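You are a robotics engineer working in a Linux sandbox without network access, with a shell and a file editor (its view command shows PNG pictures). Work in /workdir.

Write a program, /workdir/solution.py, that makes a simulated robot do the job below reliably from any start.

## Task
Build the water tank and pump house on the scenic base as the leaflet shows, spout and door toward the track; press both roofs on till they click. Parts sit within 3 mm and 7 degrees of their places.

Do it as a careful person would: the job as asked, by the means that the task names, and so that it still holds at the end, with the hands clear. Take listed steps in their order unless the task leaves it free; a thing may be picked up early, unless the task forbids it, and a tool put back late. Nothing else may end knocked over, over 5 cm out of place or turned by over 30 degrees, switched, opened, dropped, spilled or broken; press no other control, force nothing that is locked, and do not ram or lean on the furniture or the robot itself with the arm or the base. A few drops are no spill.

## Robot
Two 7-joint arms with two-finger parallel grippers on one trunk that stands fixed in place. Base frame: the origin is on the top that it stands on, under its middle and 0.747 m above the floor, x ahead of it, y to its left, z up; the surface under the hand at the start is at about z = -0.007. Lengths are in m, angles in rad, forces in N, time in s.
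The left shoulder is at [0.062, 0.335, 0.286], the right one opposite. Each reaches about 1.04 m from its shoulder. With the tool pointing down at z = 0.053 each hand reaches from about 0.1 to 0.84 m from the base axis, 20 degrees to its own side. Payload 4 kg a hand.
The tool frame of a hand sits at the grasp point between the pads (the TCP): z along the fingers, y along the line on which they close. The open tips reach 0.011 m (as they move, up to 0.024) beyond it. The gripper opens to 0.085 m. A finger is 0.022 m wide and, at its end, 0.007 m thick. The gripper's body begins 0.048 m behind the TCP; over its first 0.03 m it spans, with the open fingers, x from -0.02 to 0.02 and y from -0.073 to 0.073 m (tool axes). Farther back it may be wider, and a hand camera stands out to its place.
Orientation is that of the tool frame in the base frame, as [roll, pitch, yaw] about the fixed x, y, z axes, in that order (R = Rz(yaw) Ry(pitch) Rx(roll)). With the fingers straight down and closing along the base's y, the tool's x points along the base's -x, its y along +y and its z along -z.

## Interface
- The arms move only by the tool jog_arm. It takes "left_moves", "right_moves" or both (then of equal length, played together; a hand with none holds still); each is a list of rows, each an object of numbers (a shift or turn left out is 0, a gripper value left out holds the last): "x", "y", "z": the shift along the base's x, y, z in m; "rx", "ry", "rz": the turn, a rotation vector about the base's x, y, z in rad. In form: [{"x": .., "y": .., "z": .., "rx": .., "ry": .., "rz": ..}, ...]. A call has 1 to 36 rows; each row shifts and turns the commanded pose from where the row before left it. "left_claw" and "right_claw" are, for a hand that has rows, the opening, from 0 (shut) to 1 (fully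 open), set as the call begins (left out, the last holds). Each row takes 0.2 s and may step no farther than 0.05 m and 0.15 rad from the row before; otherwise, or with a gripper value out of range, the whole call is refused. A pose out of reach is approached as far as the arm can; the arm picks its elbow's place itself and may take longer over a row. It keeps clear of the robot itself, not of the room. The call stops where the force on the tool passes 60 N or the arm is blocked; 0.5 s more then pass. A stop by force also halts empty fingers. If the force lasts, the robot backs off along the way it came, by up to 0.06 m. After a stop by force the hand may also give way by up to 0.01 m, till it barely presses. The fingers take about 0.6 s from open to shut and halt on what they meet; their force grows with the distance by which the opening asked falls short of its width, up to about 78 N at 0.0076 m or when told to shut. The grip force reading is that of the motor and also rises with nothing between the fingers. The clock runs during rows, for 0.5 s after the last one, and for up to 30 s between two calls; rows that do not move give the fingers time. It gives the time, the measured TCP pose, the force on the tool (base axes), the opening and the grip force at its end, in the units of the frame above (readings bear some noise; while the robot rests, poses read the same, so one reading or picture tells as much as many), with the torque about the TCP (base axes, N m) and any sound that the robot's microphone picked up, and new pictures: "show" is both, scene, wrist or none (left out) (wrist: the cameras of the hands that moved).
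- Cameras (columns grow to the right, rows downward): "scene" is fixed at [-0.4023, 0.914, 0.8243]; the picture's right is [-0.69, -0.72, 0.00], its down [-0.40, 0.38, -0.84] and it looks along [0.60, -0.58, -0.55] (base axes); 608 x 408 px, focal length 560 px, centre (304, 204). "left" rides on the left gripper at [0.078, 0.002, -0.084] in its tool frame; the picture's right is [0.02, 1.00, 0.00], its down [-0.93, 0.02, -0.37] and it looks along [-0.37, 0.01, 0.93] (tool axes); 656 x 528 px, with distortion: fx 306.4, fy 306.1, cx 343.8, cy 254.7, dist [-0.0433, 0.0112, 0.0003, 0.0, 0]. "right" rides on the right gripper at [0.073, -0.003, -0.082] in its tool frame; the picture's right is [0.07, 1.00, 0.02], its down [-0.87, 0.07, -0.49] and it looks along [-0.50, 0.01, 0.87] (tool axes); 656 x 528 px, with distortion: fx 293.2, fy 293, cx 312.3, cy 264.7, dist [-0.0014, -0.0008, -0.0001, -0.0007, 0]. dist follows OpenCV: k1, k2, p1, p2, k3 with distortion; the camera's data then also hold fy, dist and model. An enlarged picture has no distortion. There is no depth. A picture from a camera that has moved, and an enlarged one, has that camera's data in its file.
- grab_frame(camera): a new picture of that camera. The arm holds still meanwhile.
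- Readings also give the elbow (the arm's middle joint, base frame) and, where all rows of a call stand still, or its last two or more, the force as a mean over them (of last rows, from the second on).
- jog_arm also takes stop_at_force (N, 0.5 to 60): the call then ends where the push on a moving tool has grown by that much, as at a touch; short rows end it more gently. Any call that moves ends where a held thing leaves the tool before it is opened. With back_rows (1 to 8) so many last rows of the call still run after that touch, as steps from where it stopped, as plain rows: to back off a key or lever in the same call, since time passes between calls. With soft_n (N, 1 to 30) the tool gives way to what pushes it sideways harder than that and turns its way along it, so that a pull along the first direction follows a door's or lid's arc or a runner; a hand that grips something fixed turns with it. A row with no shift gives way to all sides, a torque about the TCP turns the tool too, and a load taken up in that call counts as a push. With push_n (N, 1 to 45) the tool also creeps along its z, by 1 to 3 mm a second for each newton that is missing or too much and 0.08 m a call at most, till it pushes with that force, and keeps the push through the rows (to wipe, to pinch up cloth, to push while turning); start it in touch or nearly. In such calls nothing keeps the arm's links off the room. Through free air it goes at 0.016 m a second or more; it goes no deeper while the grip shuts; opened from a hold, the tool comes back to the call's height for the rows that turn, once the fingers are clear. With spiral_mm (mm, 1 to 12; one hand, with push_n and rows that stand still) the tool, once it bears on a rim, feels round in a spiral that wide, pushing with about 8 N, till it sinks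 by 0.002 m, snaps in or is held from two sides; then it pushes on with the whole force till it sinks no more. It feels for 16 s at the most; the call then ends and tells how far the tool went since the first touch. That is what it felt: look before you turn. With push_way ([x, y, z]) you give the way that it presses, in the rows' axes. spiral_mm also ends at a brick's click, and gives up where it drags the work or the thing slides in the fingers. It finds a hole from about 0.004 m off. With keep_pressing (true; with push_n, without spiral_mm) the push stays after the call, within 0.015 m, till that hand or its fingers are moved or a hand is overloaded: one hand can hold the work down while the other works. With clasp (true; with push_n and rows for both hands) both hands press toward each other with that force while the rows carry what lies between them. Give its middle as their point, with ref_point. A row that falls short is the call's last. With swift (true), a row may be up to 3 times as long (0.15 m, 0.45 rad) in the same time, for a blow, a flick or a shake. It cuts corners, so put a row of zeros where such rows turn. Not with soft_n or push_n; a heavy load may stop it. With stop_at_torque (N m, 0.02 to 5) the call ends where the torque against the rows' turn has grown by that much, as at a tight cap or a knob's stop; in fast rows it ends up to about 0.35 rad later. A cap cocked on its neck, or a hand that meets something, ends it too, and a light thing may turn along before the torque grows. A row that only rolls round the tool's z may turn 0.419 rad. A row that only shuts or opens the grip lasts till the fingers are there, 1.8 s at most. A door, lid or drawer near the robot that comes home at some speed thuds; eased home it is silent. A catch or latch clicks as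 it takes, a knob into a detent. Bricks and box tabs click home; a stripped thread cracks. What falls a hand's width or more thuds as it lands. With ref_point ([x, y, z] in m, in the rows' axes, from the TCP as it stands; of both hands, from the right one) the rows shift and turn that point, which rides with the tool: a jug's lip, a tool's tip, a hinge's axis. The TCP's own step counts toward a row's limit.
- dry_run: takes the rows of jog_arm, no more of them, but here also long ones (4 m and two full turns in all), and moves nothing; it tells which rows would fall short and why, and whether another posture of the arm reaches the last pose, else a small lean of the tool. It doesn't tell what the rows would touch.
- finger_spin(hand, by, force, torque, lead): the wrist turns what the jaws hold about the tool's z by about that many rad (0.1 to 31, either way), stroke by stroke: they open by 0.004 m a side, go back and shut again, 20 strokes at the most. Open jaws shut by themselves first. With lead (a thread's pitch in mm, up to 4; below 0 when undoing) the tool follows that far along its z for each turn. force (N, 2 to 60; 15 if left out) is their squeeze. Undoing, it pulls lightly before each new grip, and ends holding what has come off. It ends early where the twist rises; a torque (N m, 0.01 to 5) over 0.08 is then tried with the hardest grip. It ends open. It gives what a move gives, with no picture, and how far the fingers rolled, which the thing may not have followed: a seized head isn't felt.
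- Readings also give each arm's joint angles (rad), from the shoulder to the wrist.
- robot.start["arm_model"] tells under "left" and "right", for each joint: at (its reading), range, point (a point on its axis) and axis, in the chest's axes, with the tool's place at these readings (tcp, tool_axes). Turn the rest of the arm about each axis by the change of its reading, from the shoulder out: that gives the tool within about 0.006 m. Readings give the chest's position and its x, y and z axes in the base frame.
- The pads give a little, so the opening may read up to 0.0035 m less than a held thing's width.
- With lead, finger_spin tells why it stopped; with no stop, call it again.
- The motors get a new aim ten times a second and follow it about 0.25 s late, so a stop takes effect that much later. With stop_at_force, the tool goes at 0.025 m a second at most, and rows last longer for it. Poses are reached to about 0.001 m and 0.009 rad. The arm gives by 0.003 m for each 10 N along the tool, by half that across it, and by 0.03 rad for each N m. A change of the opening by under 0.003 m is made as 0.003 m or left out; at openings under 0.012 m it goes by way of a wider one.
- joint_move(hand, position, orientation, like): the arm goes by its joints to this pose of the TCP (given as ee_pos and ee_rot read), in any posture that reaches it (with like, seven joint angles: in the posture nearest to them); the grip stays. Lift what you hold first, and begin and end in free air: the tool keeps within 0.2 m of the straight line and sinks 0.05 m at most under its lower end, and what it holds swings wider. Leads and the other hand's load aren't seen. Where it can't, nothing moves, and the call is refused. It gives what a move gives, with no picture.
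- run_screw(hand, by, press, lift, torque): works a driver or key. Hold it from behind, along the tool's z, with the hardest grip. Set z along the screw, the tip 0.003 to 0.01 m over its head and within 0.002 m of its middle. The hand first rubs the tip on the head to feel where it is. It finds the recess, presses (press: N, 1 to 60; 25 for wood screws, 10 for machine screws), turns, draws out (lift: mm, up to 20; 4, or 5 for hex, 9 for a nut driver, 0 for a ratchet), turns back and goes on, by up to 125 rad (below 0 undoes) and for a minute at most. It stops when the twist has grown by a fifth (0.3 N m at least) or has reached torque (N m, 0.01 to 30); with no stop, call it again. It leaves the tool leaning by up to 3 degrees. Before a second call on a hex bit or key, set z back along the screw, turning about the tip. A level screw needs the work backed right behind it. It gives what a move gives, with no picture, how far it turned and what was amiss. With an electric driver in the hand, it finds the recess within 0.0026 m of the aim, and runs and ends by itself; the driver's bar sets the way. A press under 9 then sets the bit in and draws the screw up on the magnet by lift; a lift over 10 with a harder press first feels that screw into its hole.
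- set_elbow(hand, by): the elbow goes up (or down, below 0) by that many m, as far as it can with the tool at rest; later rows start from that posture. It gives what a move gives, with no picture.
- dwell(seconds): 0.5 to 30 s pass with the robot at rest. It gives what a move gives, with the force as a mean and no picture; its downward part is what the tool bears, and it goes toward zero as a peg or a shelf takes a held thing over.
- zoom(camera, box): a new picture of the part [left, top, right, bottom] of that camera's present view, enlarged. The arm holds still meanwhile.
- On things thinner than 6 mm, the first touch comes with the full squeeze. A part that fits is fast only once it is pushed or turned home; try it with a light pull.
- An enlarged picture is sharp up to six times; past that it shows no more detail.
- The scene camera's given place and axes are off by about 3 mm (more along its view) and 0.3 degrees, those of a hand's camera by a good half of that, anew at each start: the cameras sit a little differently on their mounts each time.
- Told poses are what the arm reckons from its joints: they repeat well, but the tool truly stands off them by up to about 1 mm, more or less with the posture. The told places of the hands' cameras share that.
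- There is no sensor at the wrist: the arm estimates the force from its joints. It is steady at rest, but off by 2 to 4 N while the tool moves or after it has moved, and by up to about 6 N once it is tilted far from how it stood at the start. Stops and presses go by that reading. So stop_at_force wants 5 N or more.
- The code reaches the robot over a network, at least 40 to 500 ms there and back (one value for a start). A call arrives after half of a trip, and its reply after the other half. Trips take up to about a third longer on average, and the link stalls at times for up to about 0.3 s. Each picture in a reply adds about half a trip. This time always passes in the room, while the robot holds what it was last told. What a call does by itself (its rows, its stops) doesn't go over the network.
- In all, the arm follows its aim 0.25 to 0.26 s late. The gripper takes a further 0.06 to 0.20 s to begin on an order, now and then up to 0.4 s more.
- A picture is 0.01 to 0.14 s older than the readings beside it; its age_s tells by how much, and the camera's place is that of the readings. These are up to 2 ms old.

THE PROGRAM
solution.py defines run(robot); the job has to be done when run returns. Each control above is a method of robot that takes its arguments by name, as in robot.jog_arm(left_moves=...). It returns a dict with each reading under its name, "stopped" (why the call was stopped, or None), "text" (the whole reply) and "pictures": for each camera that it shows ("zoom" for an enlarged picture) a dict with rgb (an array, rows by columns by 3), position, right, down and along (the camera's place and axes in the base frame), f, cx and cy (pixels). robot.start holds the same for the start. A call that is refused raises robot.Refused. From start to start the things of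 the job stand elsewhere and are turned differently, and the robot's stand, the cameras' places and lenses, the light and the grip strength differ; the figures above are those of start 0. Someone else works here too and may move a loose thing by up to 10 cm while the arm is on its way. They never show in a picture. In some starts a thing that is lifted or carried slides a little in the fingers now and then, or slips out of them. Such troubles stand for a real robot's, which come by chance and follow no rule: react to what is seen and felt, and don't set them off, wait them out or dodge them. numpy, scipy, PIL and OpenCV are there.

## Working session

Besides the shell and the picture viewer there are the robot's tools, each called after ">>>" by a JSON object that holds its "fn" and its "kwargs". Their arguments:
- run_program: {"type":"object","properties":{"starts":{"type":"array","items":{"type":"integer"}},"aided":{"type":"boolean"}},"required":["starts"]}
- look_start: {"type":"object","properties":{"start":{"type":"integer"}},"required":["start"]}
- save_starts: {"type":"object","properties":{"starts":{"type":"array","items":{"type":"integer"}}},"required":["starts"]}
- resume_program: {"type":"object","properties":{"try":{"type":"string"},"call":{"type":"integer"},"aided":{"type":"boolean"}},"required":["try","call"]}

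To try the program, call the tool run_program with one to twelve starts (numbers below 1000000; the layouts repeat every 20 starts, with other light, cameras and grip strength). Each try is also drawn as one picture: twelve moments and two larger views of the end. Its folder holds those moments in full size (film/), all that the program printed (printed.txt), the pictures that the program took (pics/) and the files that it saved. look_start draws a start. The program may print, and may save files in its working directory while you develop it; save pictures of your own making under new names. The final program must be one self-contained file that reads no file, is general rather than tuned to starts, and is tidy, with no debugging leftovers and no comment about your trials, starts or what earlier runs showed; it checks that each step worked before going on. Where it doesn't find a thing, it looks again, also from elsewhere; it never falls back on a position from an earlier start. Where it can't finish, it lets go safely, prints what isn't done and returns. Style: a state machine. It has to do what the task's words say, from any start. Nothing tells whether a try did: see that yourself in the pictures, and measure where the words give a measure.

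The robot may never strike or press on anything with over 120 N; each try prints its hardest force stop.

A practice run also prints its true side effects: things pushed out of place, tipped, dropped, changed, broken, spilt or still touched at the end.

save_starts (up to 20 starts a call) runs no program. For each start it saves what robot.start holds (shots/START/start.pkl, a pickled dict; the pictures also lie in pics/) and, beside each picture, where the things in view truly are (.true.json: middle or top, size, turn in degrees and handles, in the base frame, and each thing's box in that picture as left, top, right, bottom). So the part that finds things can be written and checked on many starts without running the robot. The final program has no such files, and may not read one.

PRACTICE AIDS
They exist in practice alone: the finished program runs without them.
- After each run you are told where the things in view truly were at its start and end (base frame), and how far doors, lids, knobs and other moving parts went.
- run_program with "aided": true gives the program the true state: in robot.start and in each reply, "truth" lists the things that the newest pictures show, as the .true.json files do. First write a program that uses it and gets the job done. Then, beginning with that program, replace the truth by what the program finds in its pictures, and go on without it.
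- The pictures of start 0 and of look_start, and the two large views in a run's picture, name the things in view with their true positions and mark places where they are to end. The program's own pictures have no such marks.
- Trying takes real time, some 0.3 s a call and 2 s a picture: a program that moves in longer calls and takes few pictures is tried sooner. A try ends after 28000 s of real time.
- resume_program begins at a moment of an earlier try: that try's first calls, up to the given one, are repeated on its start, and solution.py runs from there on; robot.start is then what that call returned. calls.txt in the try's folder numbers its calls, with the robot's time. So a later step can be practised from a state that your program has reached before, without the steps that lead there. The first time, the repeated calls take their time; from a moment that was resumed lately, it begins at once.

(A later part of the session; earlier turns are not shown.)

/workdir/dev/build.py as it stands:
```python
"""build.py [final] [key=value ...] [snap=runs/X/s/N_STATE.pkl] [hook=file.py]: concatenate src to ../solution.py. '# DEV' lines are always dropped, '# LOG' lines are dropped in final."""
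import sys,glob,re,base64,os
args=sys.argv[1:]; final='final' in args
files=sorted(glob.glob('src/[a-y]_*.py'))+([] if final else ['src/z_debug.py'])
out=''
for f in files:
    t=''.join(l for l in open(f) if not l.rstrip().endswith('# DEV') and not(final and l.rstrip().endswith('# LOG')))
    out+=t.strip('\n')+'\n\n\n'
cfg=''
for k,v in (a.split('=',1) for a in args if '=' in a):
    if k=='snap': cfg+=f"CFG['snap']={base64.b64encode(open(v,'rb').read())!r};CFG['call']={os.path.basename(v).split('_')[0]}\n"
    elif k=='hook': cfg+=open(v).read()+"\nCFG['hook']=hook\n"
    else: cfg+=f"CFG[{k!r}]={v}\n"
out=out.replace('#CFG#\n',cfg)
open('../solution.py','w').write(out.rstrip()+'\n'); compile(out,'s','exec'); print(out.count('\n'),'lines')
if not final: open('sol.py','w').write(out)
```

```bash
cd /workdir/dev; cat src/c_vision.py src/d_search.py
```

```text
from src.b_kit import *  # DEV


# ---------------------------------------------------------------------------------------------
# Pictures, and fitting a body to the edges in them
# ---------------------------------------------------------------------------------------------

@dataclass(eq=False)
class View:
    """An undistorted picture and its camera's pose.

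    Nothing is looked for behind the bodies in `screens`, nor on the rims and fittings of the `slabs`.
    """
    rgb: np.ndarray
    pose: np.ndarray
    focal: float
    centre: np.ndarray
    screens: list = field(default_factory=list)
    slabs: list = field(default_factory=list)

    @property
    def eye(self):
        return self.pose[:3, 3]

    @property
    def tones(self):
        """The picture in the terms of PAINTS."""
        logs = np.log(cv2.GaussianBlur(self.rgb.astype(np.float32), (0, 0), 0.6) + 6)
        return cv2.transform(logs, np.array([[1, -1, 0], [0, -1, 1], [1 / 3, 1 / 3, 1 / 3]]))

    def commonness(self):
        """For each pixel, the share of the picture that has about its colour."""
        cells = (cv2.GaussianBlur(self.tones, (0, 0), 1) - np.float32([-1, -1.6, 1.5])) / np.float32([0.03, 0.04, 0.15])
        cells = np.clip(cells, 0, 63).astype(np.int32) @ np.int32([64 ** 2, 64, 1])
        counts = np.bincount(cells.ravel(), minlength=64 ** 3)
        shares = ndimage.uniform_filter(counts.reshape((64,) * 3) / counts.sum(), 3) * 27
        return shares.astype(np.float16).ravel()[cells]

    def uncovered(self):
        def hull(body, solid):
            pixels = self.project(body.outward(solid.corners))
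            return cv2.convexHull(np.clip(pixels, -30000, 30000).astype(np.int32))

        mask = np.ones(self.rgb.shape[:2], np.uint8)
        for body in self.screens + self.slabs:
            for solid in body.shape.solids:
                if body in self.screens or solid.radius < 50 * MM:
                    cv2.fillConvexPoly(mask, hull(body, solid), 0)
        for body in self.slabs:
            cv2.polylines(mask, [hull(body, body.shape.solids[0])], True, 0, 18)
        return mask

    def project(self, points):
        local = (points - self.eye) @ self.pose[:3, :3]
        return self.centre + self.focal * local[..., :2] / np.maximum(local[..., 2:], 1e-3)

    def rays(self, pixels):
        flat = (pixels - self.centre) / self.focal
        return np.concatenate([flat, np.ones_like(flat[..., :1])], -1) @ self.pose[:3, :3].T

    def on_level(self, pixels, height):
        rays = self.rays(pixels)
        return self.eye + rays * (height - self.eye[2]) / np.minimum(rays[..., 2:], -0.02)

    def contains(self, pixels, border=3):
        size = np.array(self.rgb.shape[1::-1])
        return ((pixels >= border) & (pixels < size - border)).all(-1)

    def pixel_size(self, point):
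        return max((point - self.eye) @ self.pose[:3, 2], 0.02) / self.focal

    def sees(self, points, others=()):
        pixels = self.project(points)
        seen = self.contains(pixels)
        seen[seen] = self.uncovered[tuple(pixels[seen].round().astype(int).T[::-1])] > 0
        for body in others:
            seen[seen] = ~body.hides(self.eye, points[seen])
        return seen


def outline(body, eye):
    """The edge samples that may show from the eye, and which of them have a face turned away."""
    shape = body.shape
    sight = body.inward(eye) - shape.edge_point
    left, right = (sight * shape.edge_left).sum(1) > 0, (sight * shape.edge_right).sum(1) > 0
    index = np.flatnonzero((left != right) | (shape.edge_sharp & left))
    return index, (left != right)[index]


def sample(image, pixels):
    flat = pixels.reshape(len(pixels), -1, 2).astype(np.float32)
    values = cv2.remap(image, flat, None, cv2.INTER_LINEAR, borderMode=cv2.BORDER_REPLICATE)
    return values.reshape(pixels.shape[:-1] + image.shape[2:])


class Trace:
    """The picture's edges that lie across a body's edges, within `reach` to either side."""
    STEPS = 9

    def __init__(self, body, view, others, reach):
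        index, rim = outline(body, view.eye)
        seen = view.sees(body.outward(body.shape.edge_point[index]), (body, *others))
        self.view, self.rim = view, rim[seen]
        self.points = body.shape.edge_point[index[seen]]
        if len(self.points):
            self._search(body, body.shape.edge_way[index[seen]], reach)

    def _search(self, body, ways, reach):
        view, world = self.view, body.outward(self.points)
        self.pixels = view.project(world)
        self.pixel_size = view.pixel_size(world.mean(0))
        along = view.project(body.outward(self.points + ways * MM)) - self.pixels
        self.share = np.minimum(norm(along) * self.pixel_size / MM, 1) * np.where(self.rim, 1, 0.5)
        along = unit(along)
        self.across = along[:, ::-1] * [1, -1]
        step = max(reach / self.pixel_size / self.STEPS, 0.5)
        self.reach = step * self.STEPS
        image = cv2.GaussianBlur(view.rgb.astype(np.float32), (0, 0), max(0.8 * step, 0.7))
        offsets = np.arange(-self.STEPS - 2, self.STEPS + 3) * step
        taps = np.arange(-2, 3) * max(step, 0.3 * MM / self.pixel_size)
        strip = sample(image, self.pixels[:, None, None] + offsets[:, None, None] * self.across[:, None, None]
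                       + taps[:, None] * along[:, None, None])
        profile = strip.mean(2)
        change = norm(profile[:, 2:] - profile[:, :-2])
        skew = norm(strip[:, 1:-1, -1] - strip[:, 1:-1, 0]) * step / taps[-1]
        before, here, after = change[:, :-2], change[:, 1:-1], change[:, 2:]
        contrast = (here - 1.5 * skew[:, 1:-1]) / (norm(profile[:, 2:-2]) + 40) / min(step, 1.5)
        peak = (here > before) & (here >= after) & (contrast > 0)
        self.strength = peak * contrast ** 2 / (contrast ** 2 + 0.035 ** 2)
        bend = np.minimum(before - 2 * here + after, -1e-6)
        self.found = offsets[2:-2] + step * np.clip((before - after) / (2 * bend), -0.5, 0.5)

    def match(self, body, slack):
        """For each sample: its place, how many pixels off its best edge lies, and the trust in that."""
        world = body.outward(self.points)
        moved = ((self.view.project(world) - self.pixels) * self.across).sum(1)
        miss = self.found - moved[:, None]
        trust = self.strength * np.exp(-0.5 * (miss / (slack * self.reach)) ** 2)
        best = np.arange(len(world)), trust.argmax(1)
        return world, miss[best], trust[best]

    def pull(self, world):
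        """Pixels across each edge for a metre's shift along each axis."""
        view = self.view
        local = (world - view.eye) @ view.pose[:3, :3]
        inward = -(self.across * local[:, :2]).sum(1) / local[:, 2]
        return np.c_[self.across, inward] @ view.pose[:3, :3].T * (view.focal / local[:, 2:])

    def weights(self, trust):
        blur = max(1.0, 0.15 * self.reach, 0.12 * MM / self.pixel_size)
        return trust * self.share / (3 * blur ** 2)


@dataclass
class Leeway:
    """How far a body may shift along and turn about some axes, and grow, from where it is expected."""
    shift: tuple
    turn: tuple = 0.0
    growth: float = 0.0
    axes: np.ndarray = field(default_factory=lambda: np.eye(3))

    @property
    def sizes(self):
        return np.maximum(np.r_[np.ones(3) * self.shift * MM, np.ones(3) * self.turn, self.growth], 1e-6)

    def apply(self, shape, placings, offsets):
        """Moves placings (poses that include the scale) about the shape's middle."""
        turns = Rotation.from_rotvec(offsets[:, 3:6] @ self.axes.T).as_matrix()
        moved = placings.copy()
        moved[:, :3, :3] = turns @ placings[:, :3, :3] * (1 + offsets[:, 6, None, None])
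        moved[:, :3, 3] += (placings - moved)[:, :3, :3] @ shape.middle + offsets[:, :3] @ self.axes.T
        return moved

    def moved(self, body, offset):
        return Body.placed(body.shape, self.apply(body.shape, body.placing[None], offset[None])[0])


def fit(expected, offset, leeway, views, others, reach):
    """Improves the offset that moves a body onto its edges.  Also gives the share of them that was found."""
    stiffness, body = 1 / leeway.sizes ** 2, leeway.moved(expected, offset)
    for level in np.geomspace(reach, 0.5 * MM, 2 + int(2 * np.log(reach / (0.5 * MM)))):
        traces = [trace for view in views if len((trace := Trace(body, view, others, level)).points)]
        for slack in (0.7, 0.5, 0.35, 0.25, 0.25):
            normal, right = np.diag(stiffness), -stiffness * offset
            for trace in traces:
                world, miss, trust = trace.match(body, slack)
                pull, lever = trace.pull(world), world - body.middle
                slope = np.c_[pull @ leeway.axes, np.cross(lever, pull) @ leeway.axes, (lever * pull).sum(1)]
                weighed = slope.T * trace.weights(trust)
                normal, right = normal + weighed @ slope, right + weighed @ miss
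            offset = offset + np.linalg.solve(normal, right)
            body = leeway.moved(expected, offset)
    samples = sum(trace.share.sum() for trace in traces)
    return offset, sum(trace.share @ trace.match(body, 0.4)[2] for trace in traces) / max(samples, 10)
from src.c_vision import *  # DEV


# ---------------------------------------------------------------------------------------------
# Finding a body: many trial poses are judged by outline and paint, and the best are improved
# ---------------------------------------------------------------------------------------------

RANDOM = np.random.default_rng(0)
SIDES = unit(np.array([cell for cell in grid(*[range(-4, 5)] * 3) if 3.6 < norm(cell) < 4.6]))
PROBES = 96
FAINT, FAIR, CLEAR = 0.36, 0.48, 0.6  # qualities of a sighting


def draw(weights, count):
    """Indices in a random order, each about as often as its weight says."""
    marks = (np.arange(count) + 0.5) / count * np.sum(weights)
    return RANDOM.permutation(np.searchsorted(np.cumsum(weights), marks))


@functools.cache
def paints_of(shape):
    return sorted({solid.paint for solid in shape.solids} - {None})


@functools.cache
def probes(shape, side):
    """Points that show from one of SIDES: on edges, and on paint (weight > 0) or just beside it (< 0).

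    The last result is how much that side tells: little, if the shape is seen edge-on.
    """
    eye = shape.middle + SIDES[side] * max(0.2, 3 * shape.radius)
    index, rim = outline(Body(shape, np.eye(4)), eye)
    length = shape.edge_length[index] * norm(np.cross(shape.edge_way[index], SIDES[side]))
    edges = index[draw(length * np.where(rim, 1, 0.4), 5 * PROBES)]
    edges = edges[~shape.hides(eye, shape.edge_point[edges])]
    facing = np.maximum((shape.skin_normal * unit(eye - shape.skin_point)).sum(1) - 0.1, 1e-9)
    skin = draw(facing * shape.skin_paint.astype(bool), 10 * PROBES)
    skin = skin[np.argsort(hidden := shape.hides(eye, shape.skin_point[skin]))[:max(1, (~hidden).sum())]]
    paint = np.searchsorted(paints_of(shape), shape.skin_paint[skin].astype(str))
    on = draw(np.bincount(paint)[paint] ** -0.5, PROBES * 2 // 3)
    across = unit(np.cross(shape.edge_way[edges], SIDES[side])) * max(1.2 * MM, shape.radius / 22)
    beside = RANDOM.permutation(np.r_[shape.edge_point[edges] + across, shape.edge_point[edges] - across])
    beside = np.resize(beside[~shape.hides(eye, 2 * beside - eye)], (PROBES // 3, 3))
    nearest = (unit(beside - eye) @ unit(shape.skin_point[skin] - eye).T).argmax(1)
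    order = np.argsort(np.r_[np.arange(len(on)), 2 * np.arange(len(beside)) + 1.5])
    edges = np.resize(edges, PROBES)
    points = np.stack([shape.edge_point[edges], shape.edge_point[edges] + MM * shape.edge_way[edges],
                       np.r_[shape.skin_point[skin[on]], beside][order]])
    return (points.astype(np.float32), np.r_[paint[on], paint[nearest]][order],
            np.r_[np.full(len(on), 1.5), np.full(len(beside), -1.5)][order], np.clip(8 * facing.mean(), 0.35, 1))


class Evidence:
    """A picture's edge directions and its likeness to a shape's paints, in cells of the size `grain`."""

    def __init__(self, shape, view, place, grain):
        self.shape, self.view = shape, view
        pixel = view.pixel_size(place)
        self.border = shape.radius / pixel
        full = np.array(view.rgb.shape[1::-1])
        self.size = np.maximum(np.round(full * min(1, pixel / grain)), 8).astype(int)
        zoom = self.size / full
        lens = np.r_[np.c_[np.diag(view.focal * zoom), (view.centre + 0.5) * zoom + 1], [Z]]
        self.camera = lens @ inverse(view.pose)[:3]
        tones, commonness, uncovered = (cv2.resize(np.float32(image), self.size, interpolation=cv2.INTER_AREA)
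                                        for image in (view.tones, view.commonness, view.uncovered))
        smooth = cv2.GaussianBlur(tones * np.float32([2, 2, 1]), (0, 0), 0.7)
        right, down = (cv2.Sobel(smooth, -1, *order, scale=1 / 8) for order in ((1, 0), (0, 1)))
        power = (right ** 2 + down ** 2).sum(2) + 0.04 ** 2
        layers = [uncovered, (right ** 2 - down ** 2).sum(2) / power, 2 * (right * down).sum(2) / power]
        rare = 1 / (1 + (commonness * np.float32(full.prod() * pixel ** 2 / (0.6 * shape.area))) ** 2)
        for paint in paints_of(shape):
            mean, spread = np.float32(PAINTS[paint])
            layers.append(rare / (1 + ((((tones - mean) / spread) ** 2).sum(2) / 4) ** 2))
        self.percents = np.array([np.pad(np.int8(np.rint(100 * layer)), 1).ravel() for layer in layers])

    def read(self, layer, cells=slice(None)):
        """Layer 0 is what lies uncovered, 1 and 2 hold the edge directions, and the rest the paints."""
        return self.percents[layer, cells] * np.float32(0.01)

    def judge(self, placings, count):
        """For each placing, the summed agreement of its probes with the picture, and how many it shows."""
        total, shown = np.zeros((2, len(placings)))
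        middles = placings[:, :3] @ np.r_[self.shape.middle, 1]
        near = np.flatnonzero(self.view.contains(self.view.project(middles), -0.7 * self.border))
        if not len(near):
            return total, shown
        toward = np.einsum("ni,nij->nj", self.view.eye - middles[near], placings[near, :3, :3])
        sides, which = np.unique((toward @ SIDES.T).argmax(1), return_inverse=True)
        points, paints, weights, telling = map(np.array, zip(*[probes(self.shape, side) for side in sides]))
        cameras = (self.camera @ placings[near]).astype(np.float32)
        points = points[:, :, :count].reshape(len(sides), -1, 3).transpose(0, 2, 1)[which]
        x, y, depth = (cameras[..., :3] @ points + cameras[..., 3:]).reshape(-1, 3, 3, count).transpose(1, 2, 0, 3)
        x, y = np.array([x, y]) / np.maximum(depth, 0.01)
        edge, skin = (np.clip(y[::2], 0, self.size[1] + 1).astype(np.int32) * (self.size[0] + 2)
                      + np.clip(x[::2], 0, self.size[0] + 1).astype(np.int32))
        dx, dy = x[1] - x[0], y[1] - y[0]
        along = (self.read(1, edge) * (dy * dy - dx * dx) - self.read(2, edge) * 2 * dx * dy) / (dx**2 + dy**2 + 1e-9)
        alike = self.read(3 + paints[which, :count], skin) * weights[which, :count]
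        on_edge, on_skin = self.read(0, edge), self.read(0, skin)
        total[near] = telling[which] * (np.maximum(along, 0) * on_edge + alike * on_skin).sum(1)
        shown[near] = telling[which] * (on_edge + on_skin).sum(1)
        return total, shown


def judge(evidence, placings, count=PROBES):
    """How well each placing agrees with the pictures, and how far they show enough of it to tell.

    Pictures from the same eye together count as one.
    """
    totals, showns = np.swapaxes([each.judge(placings, count) for each in evidence], 0, 1)
    eyes = [each.view.eye for each in evidence]
    shares = showns / ((cdist(eyes, eyes) < 2 * MM) @ showns + 1e-9)
    total, shown = (shares * totals).sum(0), (shares * showns).sum(0)
    enough = np.minimum(shown / (0.7 * count * np.sqrt(len(evidence))), 1)
    return enough * total / (shown + 0.1 * count), enough


@dataclass
class Sighting:
    body: Body
    quality: float


def search(kind, guesses, leeway, views, others=(), blanks=(), ground=lambda points: -1.0):
    """The best few sightings that can be reached from guessed placings, within a leeway and above the ground.

    What already showed in `blanks`, views of the same ground without the thing, does not count.
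    Nor, for a slender thing, do lines that run on beyond its ends.
    """
    shape, sizes = kind.shape, leeway.sizes
    levers = np.r_[1, 1, 1, [0.6 * shape.radius] * 4]
    place = (guesses[:, :3] @ np.r_[shape.middle, 1]).mean(0)
    fine = max(shape.radius / 100, 0.3 * MM)
    coarse = np.clip((sizes * levers).max() / 2, fine, shape.radius / 20)
    offsets = np.zeros((len(guesses), 7))
    unmoved = [(guesses[0], offsets[0])] * (len(guesses) == 1)
    beyonds = [pose_of(end * shape.middle) for end in (-2.1, 2.1) if kind.slender and len(guesses) >= 100]
    if len(guesses) < 100:
        guesses = np.repeat(guesses, 1500 // len(guesses), 0)
        offsets = RANDOM.normal(size=(len(guesses), 7)) * RANDOM.uniform(0, 1.3, (len(guesses), 1)) * sizes
    extremes = shape.corners[np.unique((shape.corners @ grid(*[(-1, 0, 1)] * 3).T).argmax(0))]

    def doubt(placings, count=PROBES):
        rivals = [judge(evidence, placings @ beyond, count)[0] for beyond in beyonds]
        rivals += [judge(background, placings, count)[0]] if blanks else []
        points = extremes @ placings[:, :3, :3].transpose(0, 2, 1) + placings[:, None, :3, 3]
        sunk = np.maximum((ground(points) - points[..., 2]).max(1) - 2.5 * MM, 0)
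        return 0.8 * (np.max([np.full(len(placings), 0.15), *rivals], 0) - 0.15) + 0.03 * sunk / MM

    def merit(starts, steps, count):
        placings = leeway.apply(shape, starts, steps)
        agreement = judge(evidence, placings, count)[0] - doubt(placings, count)
        return agreement - 0.004 * ((steps / sizes) ** 2).sum(1)

    for grain, climbers, count in zip(np.geomspace(coarse, fine, 4), (160, 50, 20, 10), (32, 48, 96, 96)):
        look = kind.sketch if kind.sketch and grain > 1.2 * fine else shape
        evidence, background = ([Evidence(look, view, place, grain) for view in each] for each in (views, blanks))
        if len(guesses) > 4000:
            merits = [merit(guesses[k:k + 4000], offsets[k:k + 4000], 12) for k in range(0, len(guesses), 4000)]
            kept = np.argsort(-np.concatenate(merits))[:4000]
            guesses, offsets = guesses[kept], offsets[kept]
        merits = merit(guesses, offsets, count)
        kept = distinct(kind, leeway.apply(shape, guesses, offsets), merits, 2 * grain, others)[:climbers]
        guesses, offsets, merits = guesses[kept], offsets[kept], merits[kept]
        tries = 800 // climbers
        for stride in (2, 1.4, 1, 0.7) * bool(len(kept)):
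            steps = RANDOM.normal(size=(len(kept), tries, 7)) * RANDOM.integers(2, size=(len(kept), tries, 7))
            steps = offsets[:, None] + steps * np.minimum(stride * grain / levers, sizes / 2)
            tried = merit(np.repeat(guesses, tries, 0), steps.reshape(-1, 7), count).reshape(-1, tries)
            better = np.flatnonzero(tried.max(1) > merits)
            offsets[better], merits[better] = steps[better, tried[better].argmax(1)], tried[better].max(1)
    finalists = distinct(kind, leeway.apply(shape, guesses, offsets), merits, 2 * coarse, others)[:3]
    sightings = []
    for guess, offset in [*zip(guesses[finalists], offsets[finalists]), *unmoved]:
        expected = Body.placed(shape, guess)
        offset, support = fit(expected, offset, leeway, views, others, 4 * fine)
        body = leeway.moved(expected, offset)
        (likeness,), (enough,) = judge(evidence, body.placing[None])
        agreement = (enough * support + likeness) / 2 - doubt(body.placing[None])[0]
        likeliness = 0.02 * body.pose[2, 2] - 0.004 * ((offset / sizes) ** 2).sum()
        sightings.append(Sighting(body, agreement + likeliness))
    return sorted(sightings, key=lambda sighting: -sighting.quality)


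def distinct(kind, placings, merits, apart, others):
    """Indices of the placings by falling merit, without near twins and without those inside other bodies.

    A placing ranks lower, the more better ones there are at about its place.
    """
    order = np.argsort(-merits)[:1500]
    shape, placings = kind.shape, placings[order]
    middles = placings[:, :3] @ np.r_[shape.middle, 1]
    heading = kind.turns * np.arctan2(placings[:, 1, 0], placings[:, 0, 0])
    turn = np.c_[placings[:, :3, 2], np.c_[np.cos(heading), np.sin(heading)] * (kind.turns < 8) / kind.turns]
    first = np.sort(np.unique(np.round(np.c_[middles, turn * shape.radius / 2] / apart), True, axis=0)[1])
    core = np.c_[shape.skin_point[::len(shape.skin_point) // 12][:12], np.ones(12)]
    for other in others:
        near = first[norm(middles[first] - other.middle) < other.radius]
        if len(near) and other.radius < 0.1:
            points = (placings[near, :3] @ core.T).transpose(0, 2, 1).reshape(-1, 3)
            first = np.setdiff1d(first, near[(other.gap(points) < 1.5 * MM).reshape(-1, 12).mean(1) > 0.45])
    crowd = np.tril(cdist(middles[first], middles[first]) < 0.6 * shape.radius).sum(1)
    return order[first][np.argsort(0.05 * np.log(crowd) - merits[order[first]])]


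def resting_guesses(kind, scale, places, views, upright=True, count=30000):
    """Placings that rest on some of the places, the more often the more of the kind's paint shows there."""
    shape = kind.shape
    hull = Solid(shape.corners / MM)
    sides = hull.triangles[:, 1:] - hull.triangles[:, :1]
    rests = np.array([swing(-Z if upright else normal, -Z)[:3, :3] for normal in hull.normals])
    rest = draw(norm(np.cross(sides[:, 0], sides[:, 1])), len(places))
    middles = places - np.outer((rests[:, 2] @ (shape.corners - shape.middle).T).min(1)[rest] * scale, Z)
    logs, seen = np.zeros((2, len(places)))
    for view in views:
        evidence = Evidence(shape, view, middles.mean(0), np.sqrt(shape.area) / 60)
        layers = evidence.read(slice(None))
        alike = (layers[3:].max(0) * norm(layers[1:3].T)).reshape(evidence.size[::-1] + 2)
        shown = view.sees(middles)
        x, y, depth = evidence.camera @ np.c_[middles, np.ones(len(places))][shown].T
        logs[shown] += np.log(cv2.GaussianBlur(alike, (0, 0), 8)[np.int32(y / depth), np.int32(x / depth)] + 1e-3)
        seen += shown
    chosen = draw(np.exp(2 * logs / np.maximum(seen, 1)) * (seen > 0) + 1e-9, count)
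    headings = Rotation.from_rotvec(np.outer(RANDOM.uniform(0, 2 * np.pi, count), Z)).as_matrix()
    placings = np.tile(np.eye(4), (count, 1, 1))
    placings[:, :3, :3] = headings @ rests[rest[chosen]] * scale
    placings[:, :3, 3] = middles[chosen] - placings[:, :3, :3] @ shape.middle
    return placings


def lookalikes(body):
    """Placings of a body turned about its middle by right angles, which are easily taken for each other."""
    turns = np.array([pose_of(turn=turn) for turn in Rotation.create_group("O").as_matrix()])
    about = pose_of(body.shape.middle)
    return body.placing @ about @ turns @ inverse(about)


def turned_to_mark(mark, body, views, loyalty=0.04):
    """A sighting of the body in that one of its otherwise equal poses in which its mark shows best."""
    if not mark:
        return Sighting(body, 1.0)
    bulk = [replace(body, shape=mark.bulk)] if mark.bulk else []
    evidence = [Evidence(mark.shape, replace(view, screens=view.screens + bulk), body.middle, 0.3 * MM)
                for view in views]
    placings = body.placing @ np.array(mark.turns)
    merits = judge(evidence, placings)[0]
    best = np.argmax(merits + 0.15 * placings[:, 2, 2] + loyalty * (np.arange(len(merits)) == 0))
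    return Sighting(Body.placed(body.shape, placings[best]), merits[best])
```

```bash
cd /workdir/dev; cat src/z_debug.py enderr.py odd.py moved.py; ls ../runs | tail -20; df -h /workdir | tail -1; ls ../runs/032_start1000 | head -30
```

```text
from src.h_build import *  # DEV
import pickle, os, time, base64, traceback
np.set_printoptions(precision=1, suppress=True, linewidth=200)
CFG = {}
#CFG#
ALLK = {k.name: k for k in [BASE, LEAFLET, *BOARDS] + [s.kind for s in SITES + STEPS]}
TN = {'water tank parts board': 'tank parts board', 'pump house parts board': 'house parts board', 'water stop leaflet': 'leaflet', 'round green roof': 'round roof',
      'grey gabled roof': 'gabled roof', 'red pipe casing': 'pipe casing', 'white model ladder': 'ladder', 'brick chimney': 'chimney'}
class G: calls = 0; truth = {}; pics = {}; npic = 0; n = 0; f = None; t0 = time.time(); line = ''; t = 0
def wr(s):
    if G.f: G.f.write(s + '\n'); G.f.flush()
def note(s): wr('  # ' + s); G.line += ' | ' + s
def kname(b): return next((n for n, k in ALLK.items() if k.shape is b.shape), None)
def pack(b): return b and (kname(b), b.pose, b.scale)
def unpack(p): return p and Body(ALLK[p[0]].shape, p[1], p[2])
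def centre(b): return b.outward((b.shape.corners.min(0) + b.shape.corners.max(0)) / 2)
def vs_truth(kind, b):
    ts = G.truth.get(kind.name)
    if not ts: return ''
    t = min(ts, key=lambda t: norm(t['centre'] - centre(b))); p = 360 / kind.turns
    y = np.degrees(np.arctan2(b.pose[1, 0], b.pose[0, 0])) - t['yaw']
    return 'err %s yaw %.1f tilt %.0f/%d' % ((centre(b) - t['centre']) / MM, (y + p / 2) % p - p / 2, np.degrees(np.arccos(min(1, b.pose[2, 2]))), t['tilt'])
def log(tag, kind, sightings, views, guesses=None, leeway=None, others=()):
    if not G.f: return
    G.n += 1; g = np.reshape(guesses, (-1, 4, 4)); b = sightings[0].body if sightings else None
    vs = [dict(pic=v.rgb_no, pose=v.pose, focal=v.focal, centre=v.centre, screens=[(s.pose, round(2000 * abs(s.shape.solids[1].corners[:, 1]).min())) for s in v.screens if not kname(s)], masks=[pack(s) for s in v.screens if kname(s)]) for v in map(numbered, views)]
    pickle.dump(dict(tag=tag, kind=kind.name, found=[(pack(s.body), s.quality) for s in sightings], views=vs, guesses=g if len(g) < 100 else None,
                     leeway=leeway and vars(leeway), others=[pack(o) for o in others], truth=G.truth), open(f'm/{G.n}.pkl', 'wb'))
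    moved = '' if len(g) > 1 or not b else 'moved %s %s' % ((b.middle - carry(g[0], b.shape.middle)) / MM, np.degrees(turn_between(Body.placed(b.shape, g[0]).pose, b.pose)))
    wr(f"  m{G.n} {tag} {kind.name} g{len(g)} p{vs[0]['pic']}+{len(vs)} q={' '.join('%.2f' % s.quality for s in sightings)} {moved} {vs_truth(kind, b) if b else ''}")
def numbered(v): v.rgb_no = G.pics[v.rgb[::50, ::50].tobytes()]; return v
def log_state(b, state):
    wr(f'{state.name} call {G.calls} t={G.t:.0f} real={time.time() - G.t0:.0f} {b.steps[0].kind.name if b.steps else ""}')
    S = b.scene
    snap = dict(state=state.name, steps=len(b.steps), worker=b.arms.index(b.worker), part=b.part and S.things.index(b.part), grip=b.grip and vars(b.grip),
                chosen=b.chosen and (b.arms.index(b.chosen.arm), vars(b.chosen.grip), b.chosen.cost, b.chosen.meeting, b.chosen.aside), scale=S.scale, table=S.table, walls=S.walls, resting=pack(b.resting),
                things=[(pack(t.body), t.last_seen, t.seated_by and STEPS.index(t.seated_by) + 1) for t in S.things], kinds=[t.kind.name for t in S.things],
                arms=[(a.mount_error, a.mount, {k: v for k, v in a.reply.items() if k not in ('pictures', 'truth')}) for a in b.arms])
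    if G.f: pickle.dump(snap, open(f's/{G.calls}_{state.name}.pkl', 'wb'))
    if state is State.CHOOSE and not b.may_lean and len(STEPS) - len(b.steps) >= CFG.get('stop', 99): raise KeyboardInterrupt
    if time.time() - G.t0 > CFG.get('limit', 3000) or (state is State.RECOVER and b.setbacks >= CFG.get('setbacks', 99)): raise KeyboardInterrupt
    if 'hook' in CFG: CFG['hook'](b, state)
def restore(b, z):
    S = b.scene; S.scale, S.table = z['scale'], z['table']; b.steps = b.steps[len(STEPS) - z['steps']:]; b.worker = b.arms[z['worker']]; S.walls = z.get('walls', ((X, .64), (-Y, .56)))
    for t, (p, l, s) in zip(S.things, z['things']): t.body, t.last_seen, t.seated_by = unpack(p), l, s and STEPS[s - 1]
    for t, k in zip(S.things, z.get('kinds', [])): t.kind = ALLK[k]
    b.part = None if z['part'] is None else S.things[z['part']]; b.grip = z['grip'] and Grip(**z['grip'])
    c = z['chosen']; b.chosen = c and Plan(b.arms[c[0]], Grip(**c[1]), *c[2:]); b.resting = unpack(z.get('resting'))
    for a, e in zip(b.arms, z['arms']): a.mount_error = e[0]; a.calibrated = True
    return State[z['state']]
def log_plan(b):
    p = b.chosen; g = p.grip; s = b.scene.scale; tip = carry(g.tool, fingertip(g.width) * Z) / MM / s
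    note('%s c%.1f w%.0f+%.0f z%.0f o%.0f t%.0f%s' % (p.arm.name[0], p.cost, g.width / MM / s, (g.opening - g.width) / MM, tip[2], norm(tip[:2]), np.degrees(np.arccos(np.clip(-g.tool[2, 2], -1, 1))), ' ASIDE' * p.aside if p.meeting is None else ' HANDOVER'))
def log_check(b, sighting, shift, turn):
    note(f'check q{sighting.quality:.2f} {shift / MM} {np.degrees(norm(turn)):.1f}')
    if CFG.get('verbose'): print(b.part.kind.name + G.line)
    wr('SUM ' + b.part.kind.name + G.line); G.line = ''
class Spy:
    def __init__(s, r): s.r = r; s.Refused = r.Refused; s.start = r.start
    def __getattr__(s, name):
        def call(**k):
            try: r = getattr(s.r, name)(**k)
            except s.Refused as e: wr(f'    REFUSED {name} {e}'); G.calls += 1; raise
            G.calls += 1; new = {}
            for t in r.get('truth') or []: new.setdefault(TN.get(t['name'], t['name']), []).append(t)
            G.truth = {**G.truth, **new}
            if name == 'zoom':
                G.npic += 1; rgb = r['pictures']['zoom']['rgb']; G.pics[rgb[::50, ::50].tobytes()] = G.npic
            elif name in ('jog_arm', 'joint_move'):
                h = k.get('hand') or ('left' if 'left_moves' in k else 'right'); G.t = r['t']
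                d = np.array([[row[a] for a in 'xyz'] for row in k.get(h + '_moves', [dict(x=0, y=0, z=0)])]).sum(0) / MM
                extra = {a: v for a, v in r.items() if not a.startswith(('left', 'right', 'chest')) and a not in ('t', 'text', 'pictures', 'truth', 'stopped')}
                opts = ' '.join(f'{a}={v:.2f}' for a, v in k.items() if isinstance(v, float))
                wr(f"    {G.calls} {name[:3]} {h[0]} {d if d.any() else ''} {opts} -> {np.array(r[h + '_ee_pos']) / MM} F{np.array(r[h + '_force'])} w{r[h + '_width'] / MM:.1f} g{r[h + '_grasp_force']:.0f} {' '.join(l for l in r['text'].splitlines() if 'sound' in l or 'heard' in l)} {(r['stopped'] or '')[8:110]} {extra or ''}")
                if r['stopped'] or 'push_n' in k or extra: open('texts.txt', 'a').write(f"--- {G.calls}\n{r['text']}\n")
            return r
        return call
def run(robot):
    G.f = open('log.txt', 'w'); os.makedirs('m', exist_ok=True); os.makedirs('s', exist_ok=True); G.calls = CFG.get('call', 0); G.t0 = time.time()
    b = Build(Spy(robot))
    try: b.run(restore(b, pickle.loads(base64.b64decode(CFG['snap']))) if 'snap' in CFG else State.PREPARE)
    except KeyboardInterrupt: print('debug stop', G.line)
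    import resource; print('real %.0f s, cpu %.0f s, %d pictures, %d MB' % (time.time() - G.t0, time.process_time(), G.npic, resource.getrusage(0).ru_maxrss / 1024))
"""enderr.py GLOB: true end offsets (mm, base's axes) of the upper parts, from the last logged truth"""
from rv import *
import os
for r in sorted(glob.glob('/workdir/runs/'+sys.argv[1])):
    if 'are built' not in open(r+'/printed.txt').read() and len(sys.argv)<3: continue
    n=max(int(f[:-4]) for f in os.listdir(r+'/m'));T=pickle.load(open(f'{r}/m/{n}.pkl','rb'))['truth']
    z=pickle.load(open(max(glob.glob(r+'/s/*'),key=lambda f:int(f.split('/')[-1].split('_')[0])),'rb'))
    S=Scene();m=type('M',(),dict(truth=T));S.put(S.base,truthbody(m,BASE,z['scale']));o=[];worst=0
    for s in STEPS[:len(STEPS)-z['steps']]:
        c=centre(S.seat(s));t=min(T[s.kind.name],key=lambda t:norm(t['centre']-c));e=(t['centre']-c)@S.base.body.pose[:3,:3]/MM
        if s.kind in(CASING,FRAME,PLATFORM,ROUND_ROOF,CHIMNEY) or 1.6<norm(e)<15: o.append('%s(%+.1f %+.1f)%s'%(s.kind.name.split()[-1][:4],*e[:2],'t%d'%t['tilt'] if t['tilt'] else '  '))
    p=[l.count('press') for l in open(r+'/log.txt') if l.startswith('SUM round')]
    print(r[14:].replace('_start',' ').ljust(10),p,*o)
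"""odd.py GLOB: oddities in logs"""
import sys,glob,re
for r in sorted(glob.glob('/workdir/runs/'+sys.argv[1])):
    out=[];st=''
    for l in open(r+'/log.txt'):
        if l[0].isupper() and l[:3]!='SUM': st=l.split()[0]
        if l[:3]=='SUM':
            c=[float(x) for x in re.findall(r' [lr] c([\d.]+)',l)];q=re.search(r'check q(\S+) \[(.*)\] (\S+)',l)
            if 'spiral' in l or max(c,default=0)>7 or float(q[1])<.55 or float(q[3])>2.5 or max(abs(float(x)) for x in q[2].split())>1.2 or l.count('press')>3: out.append(re.sub(r' \| (walls|miss)[^|]*(?= \|)','',l[4:-1]))
        x=re.match(r'  (m\d+) (sight|register) (.*) g\d+ p\S+ q=(\S+)',l)
        if x and st not in('SURVEY','INSPECT') and float(x[4])<.47: out.append(f'{st} {x[1]} {x[3]} {x[4]}')
        if 'leant' in l or 'REFUSED' in l: out.append(l.strip()[:170])
    print(r[14:],*out,sep='\n   ')
"""moved.py GLOB: things whose truth changed while they were not the step's part"""
import sys,glob,re,pickle,numpy as np
for r in sorted(glob.glob('/workdir/runs/'+sys.argv[1])):
    last={};k=pk='';out=[]
    for l in open(r+'/log.txt'):
        if l[:1].isupper() and l[:3]!='SUM': k=l.split(' ',5)[-1].strip();st=l.split()[0]
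        x=re.match(r'  m(\d+)',l)
        if not x: continue
        for n,ts in pickle.load(open(f'{r}/m/{x[1]}.pkl','rb'))['truth'].items():
            seen=last.setdefault(n,[])
            for t in ts:
                d=min([np.linalg.norm(np.subtract(t['centre'],c)) for c in seen],default=1)
                if d>.0025:
                    if len(seen)>=(2 if n in('timber frame','end wall') else 1) and n!=k: out.append(f"m{x[1]} {st} {k}: {n} {d*1e3:.0f}mm tilt{t['tilt']}")
                    seen.append(t['centre'])
    print(r[14:],*out,sep='\n   ')
026_start1007
026_start1008
026_start1009
026_start1012
026_start1014
026_start1018
027_start1012
028_start1012
029_start1008
030_start1008
031_start1008
032_start1000
032_start1011
032_start1016
032_start1017
032_start1024
032_start1028
032_start1032
032_start1035
033_start1008
/dev/vda        252G   11G   72G  13% /
calls.txt
film
film.png
log.txt
m
pics
printed.txt
s
solution.py
texts.txt
```

```bash
cd /workdir/dev; python build.py limit=6000
```

```text
2371 lines
```

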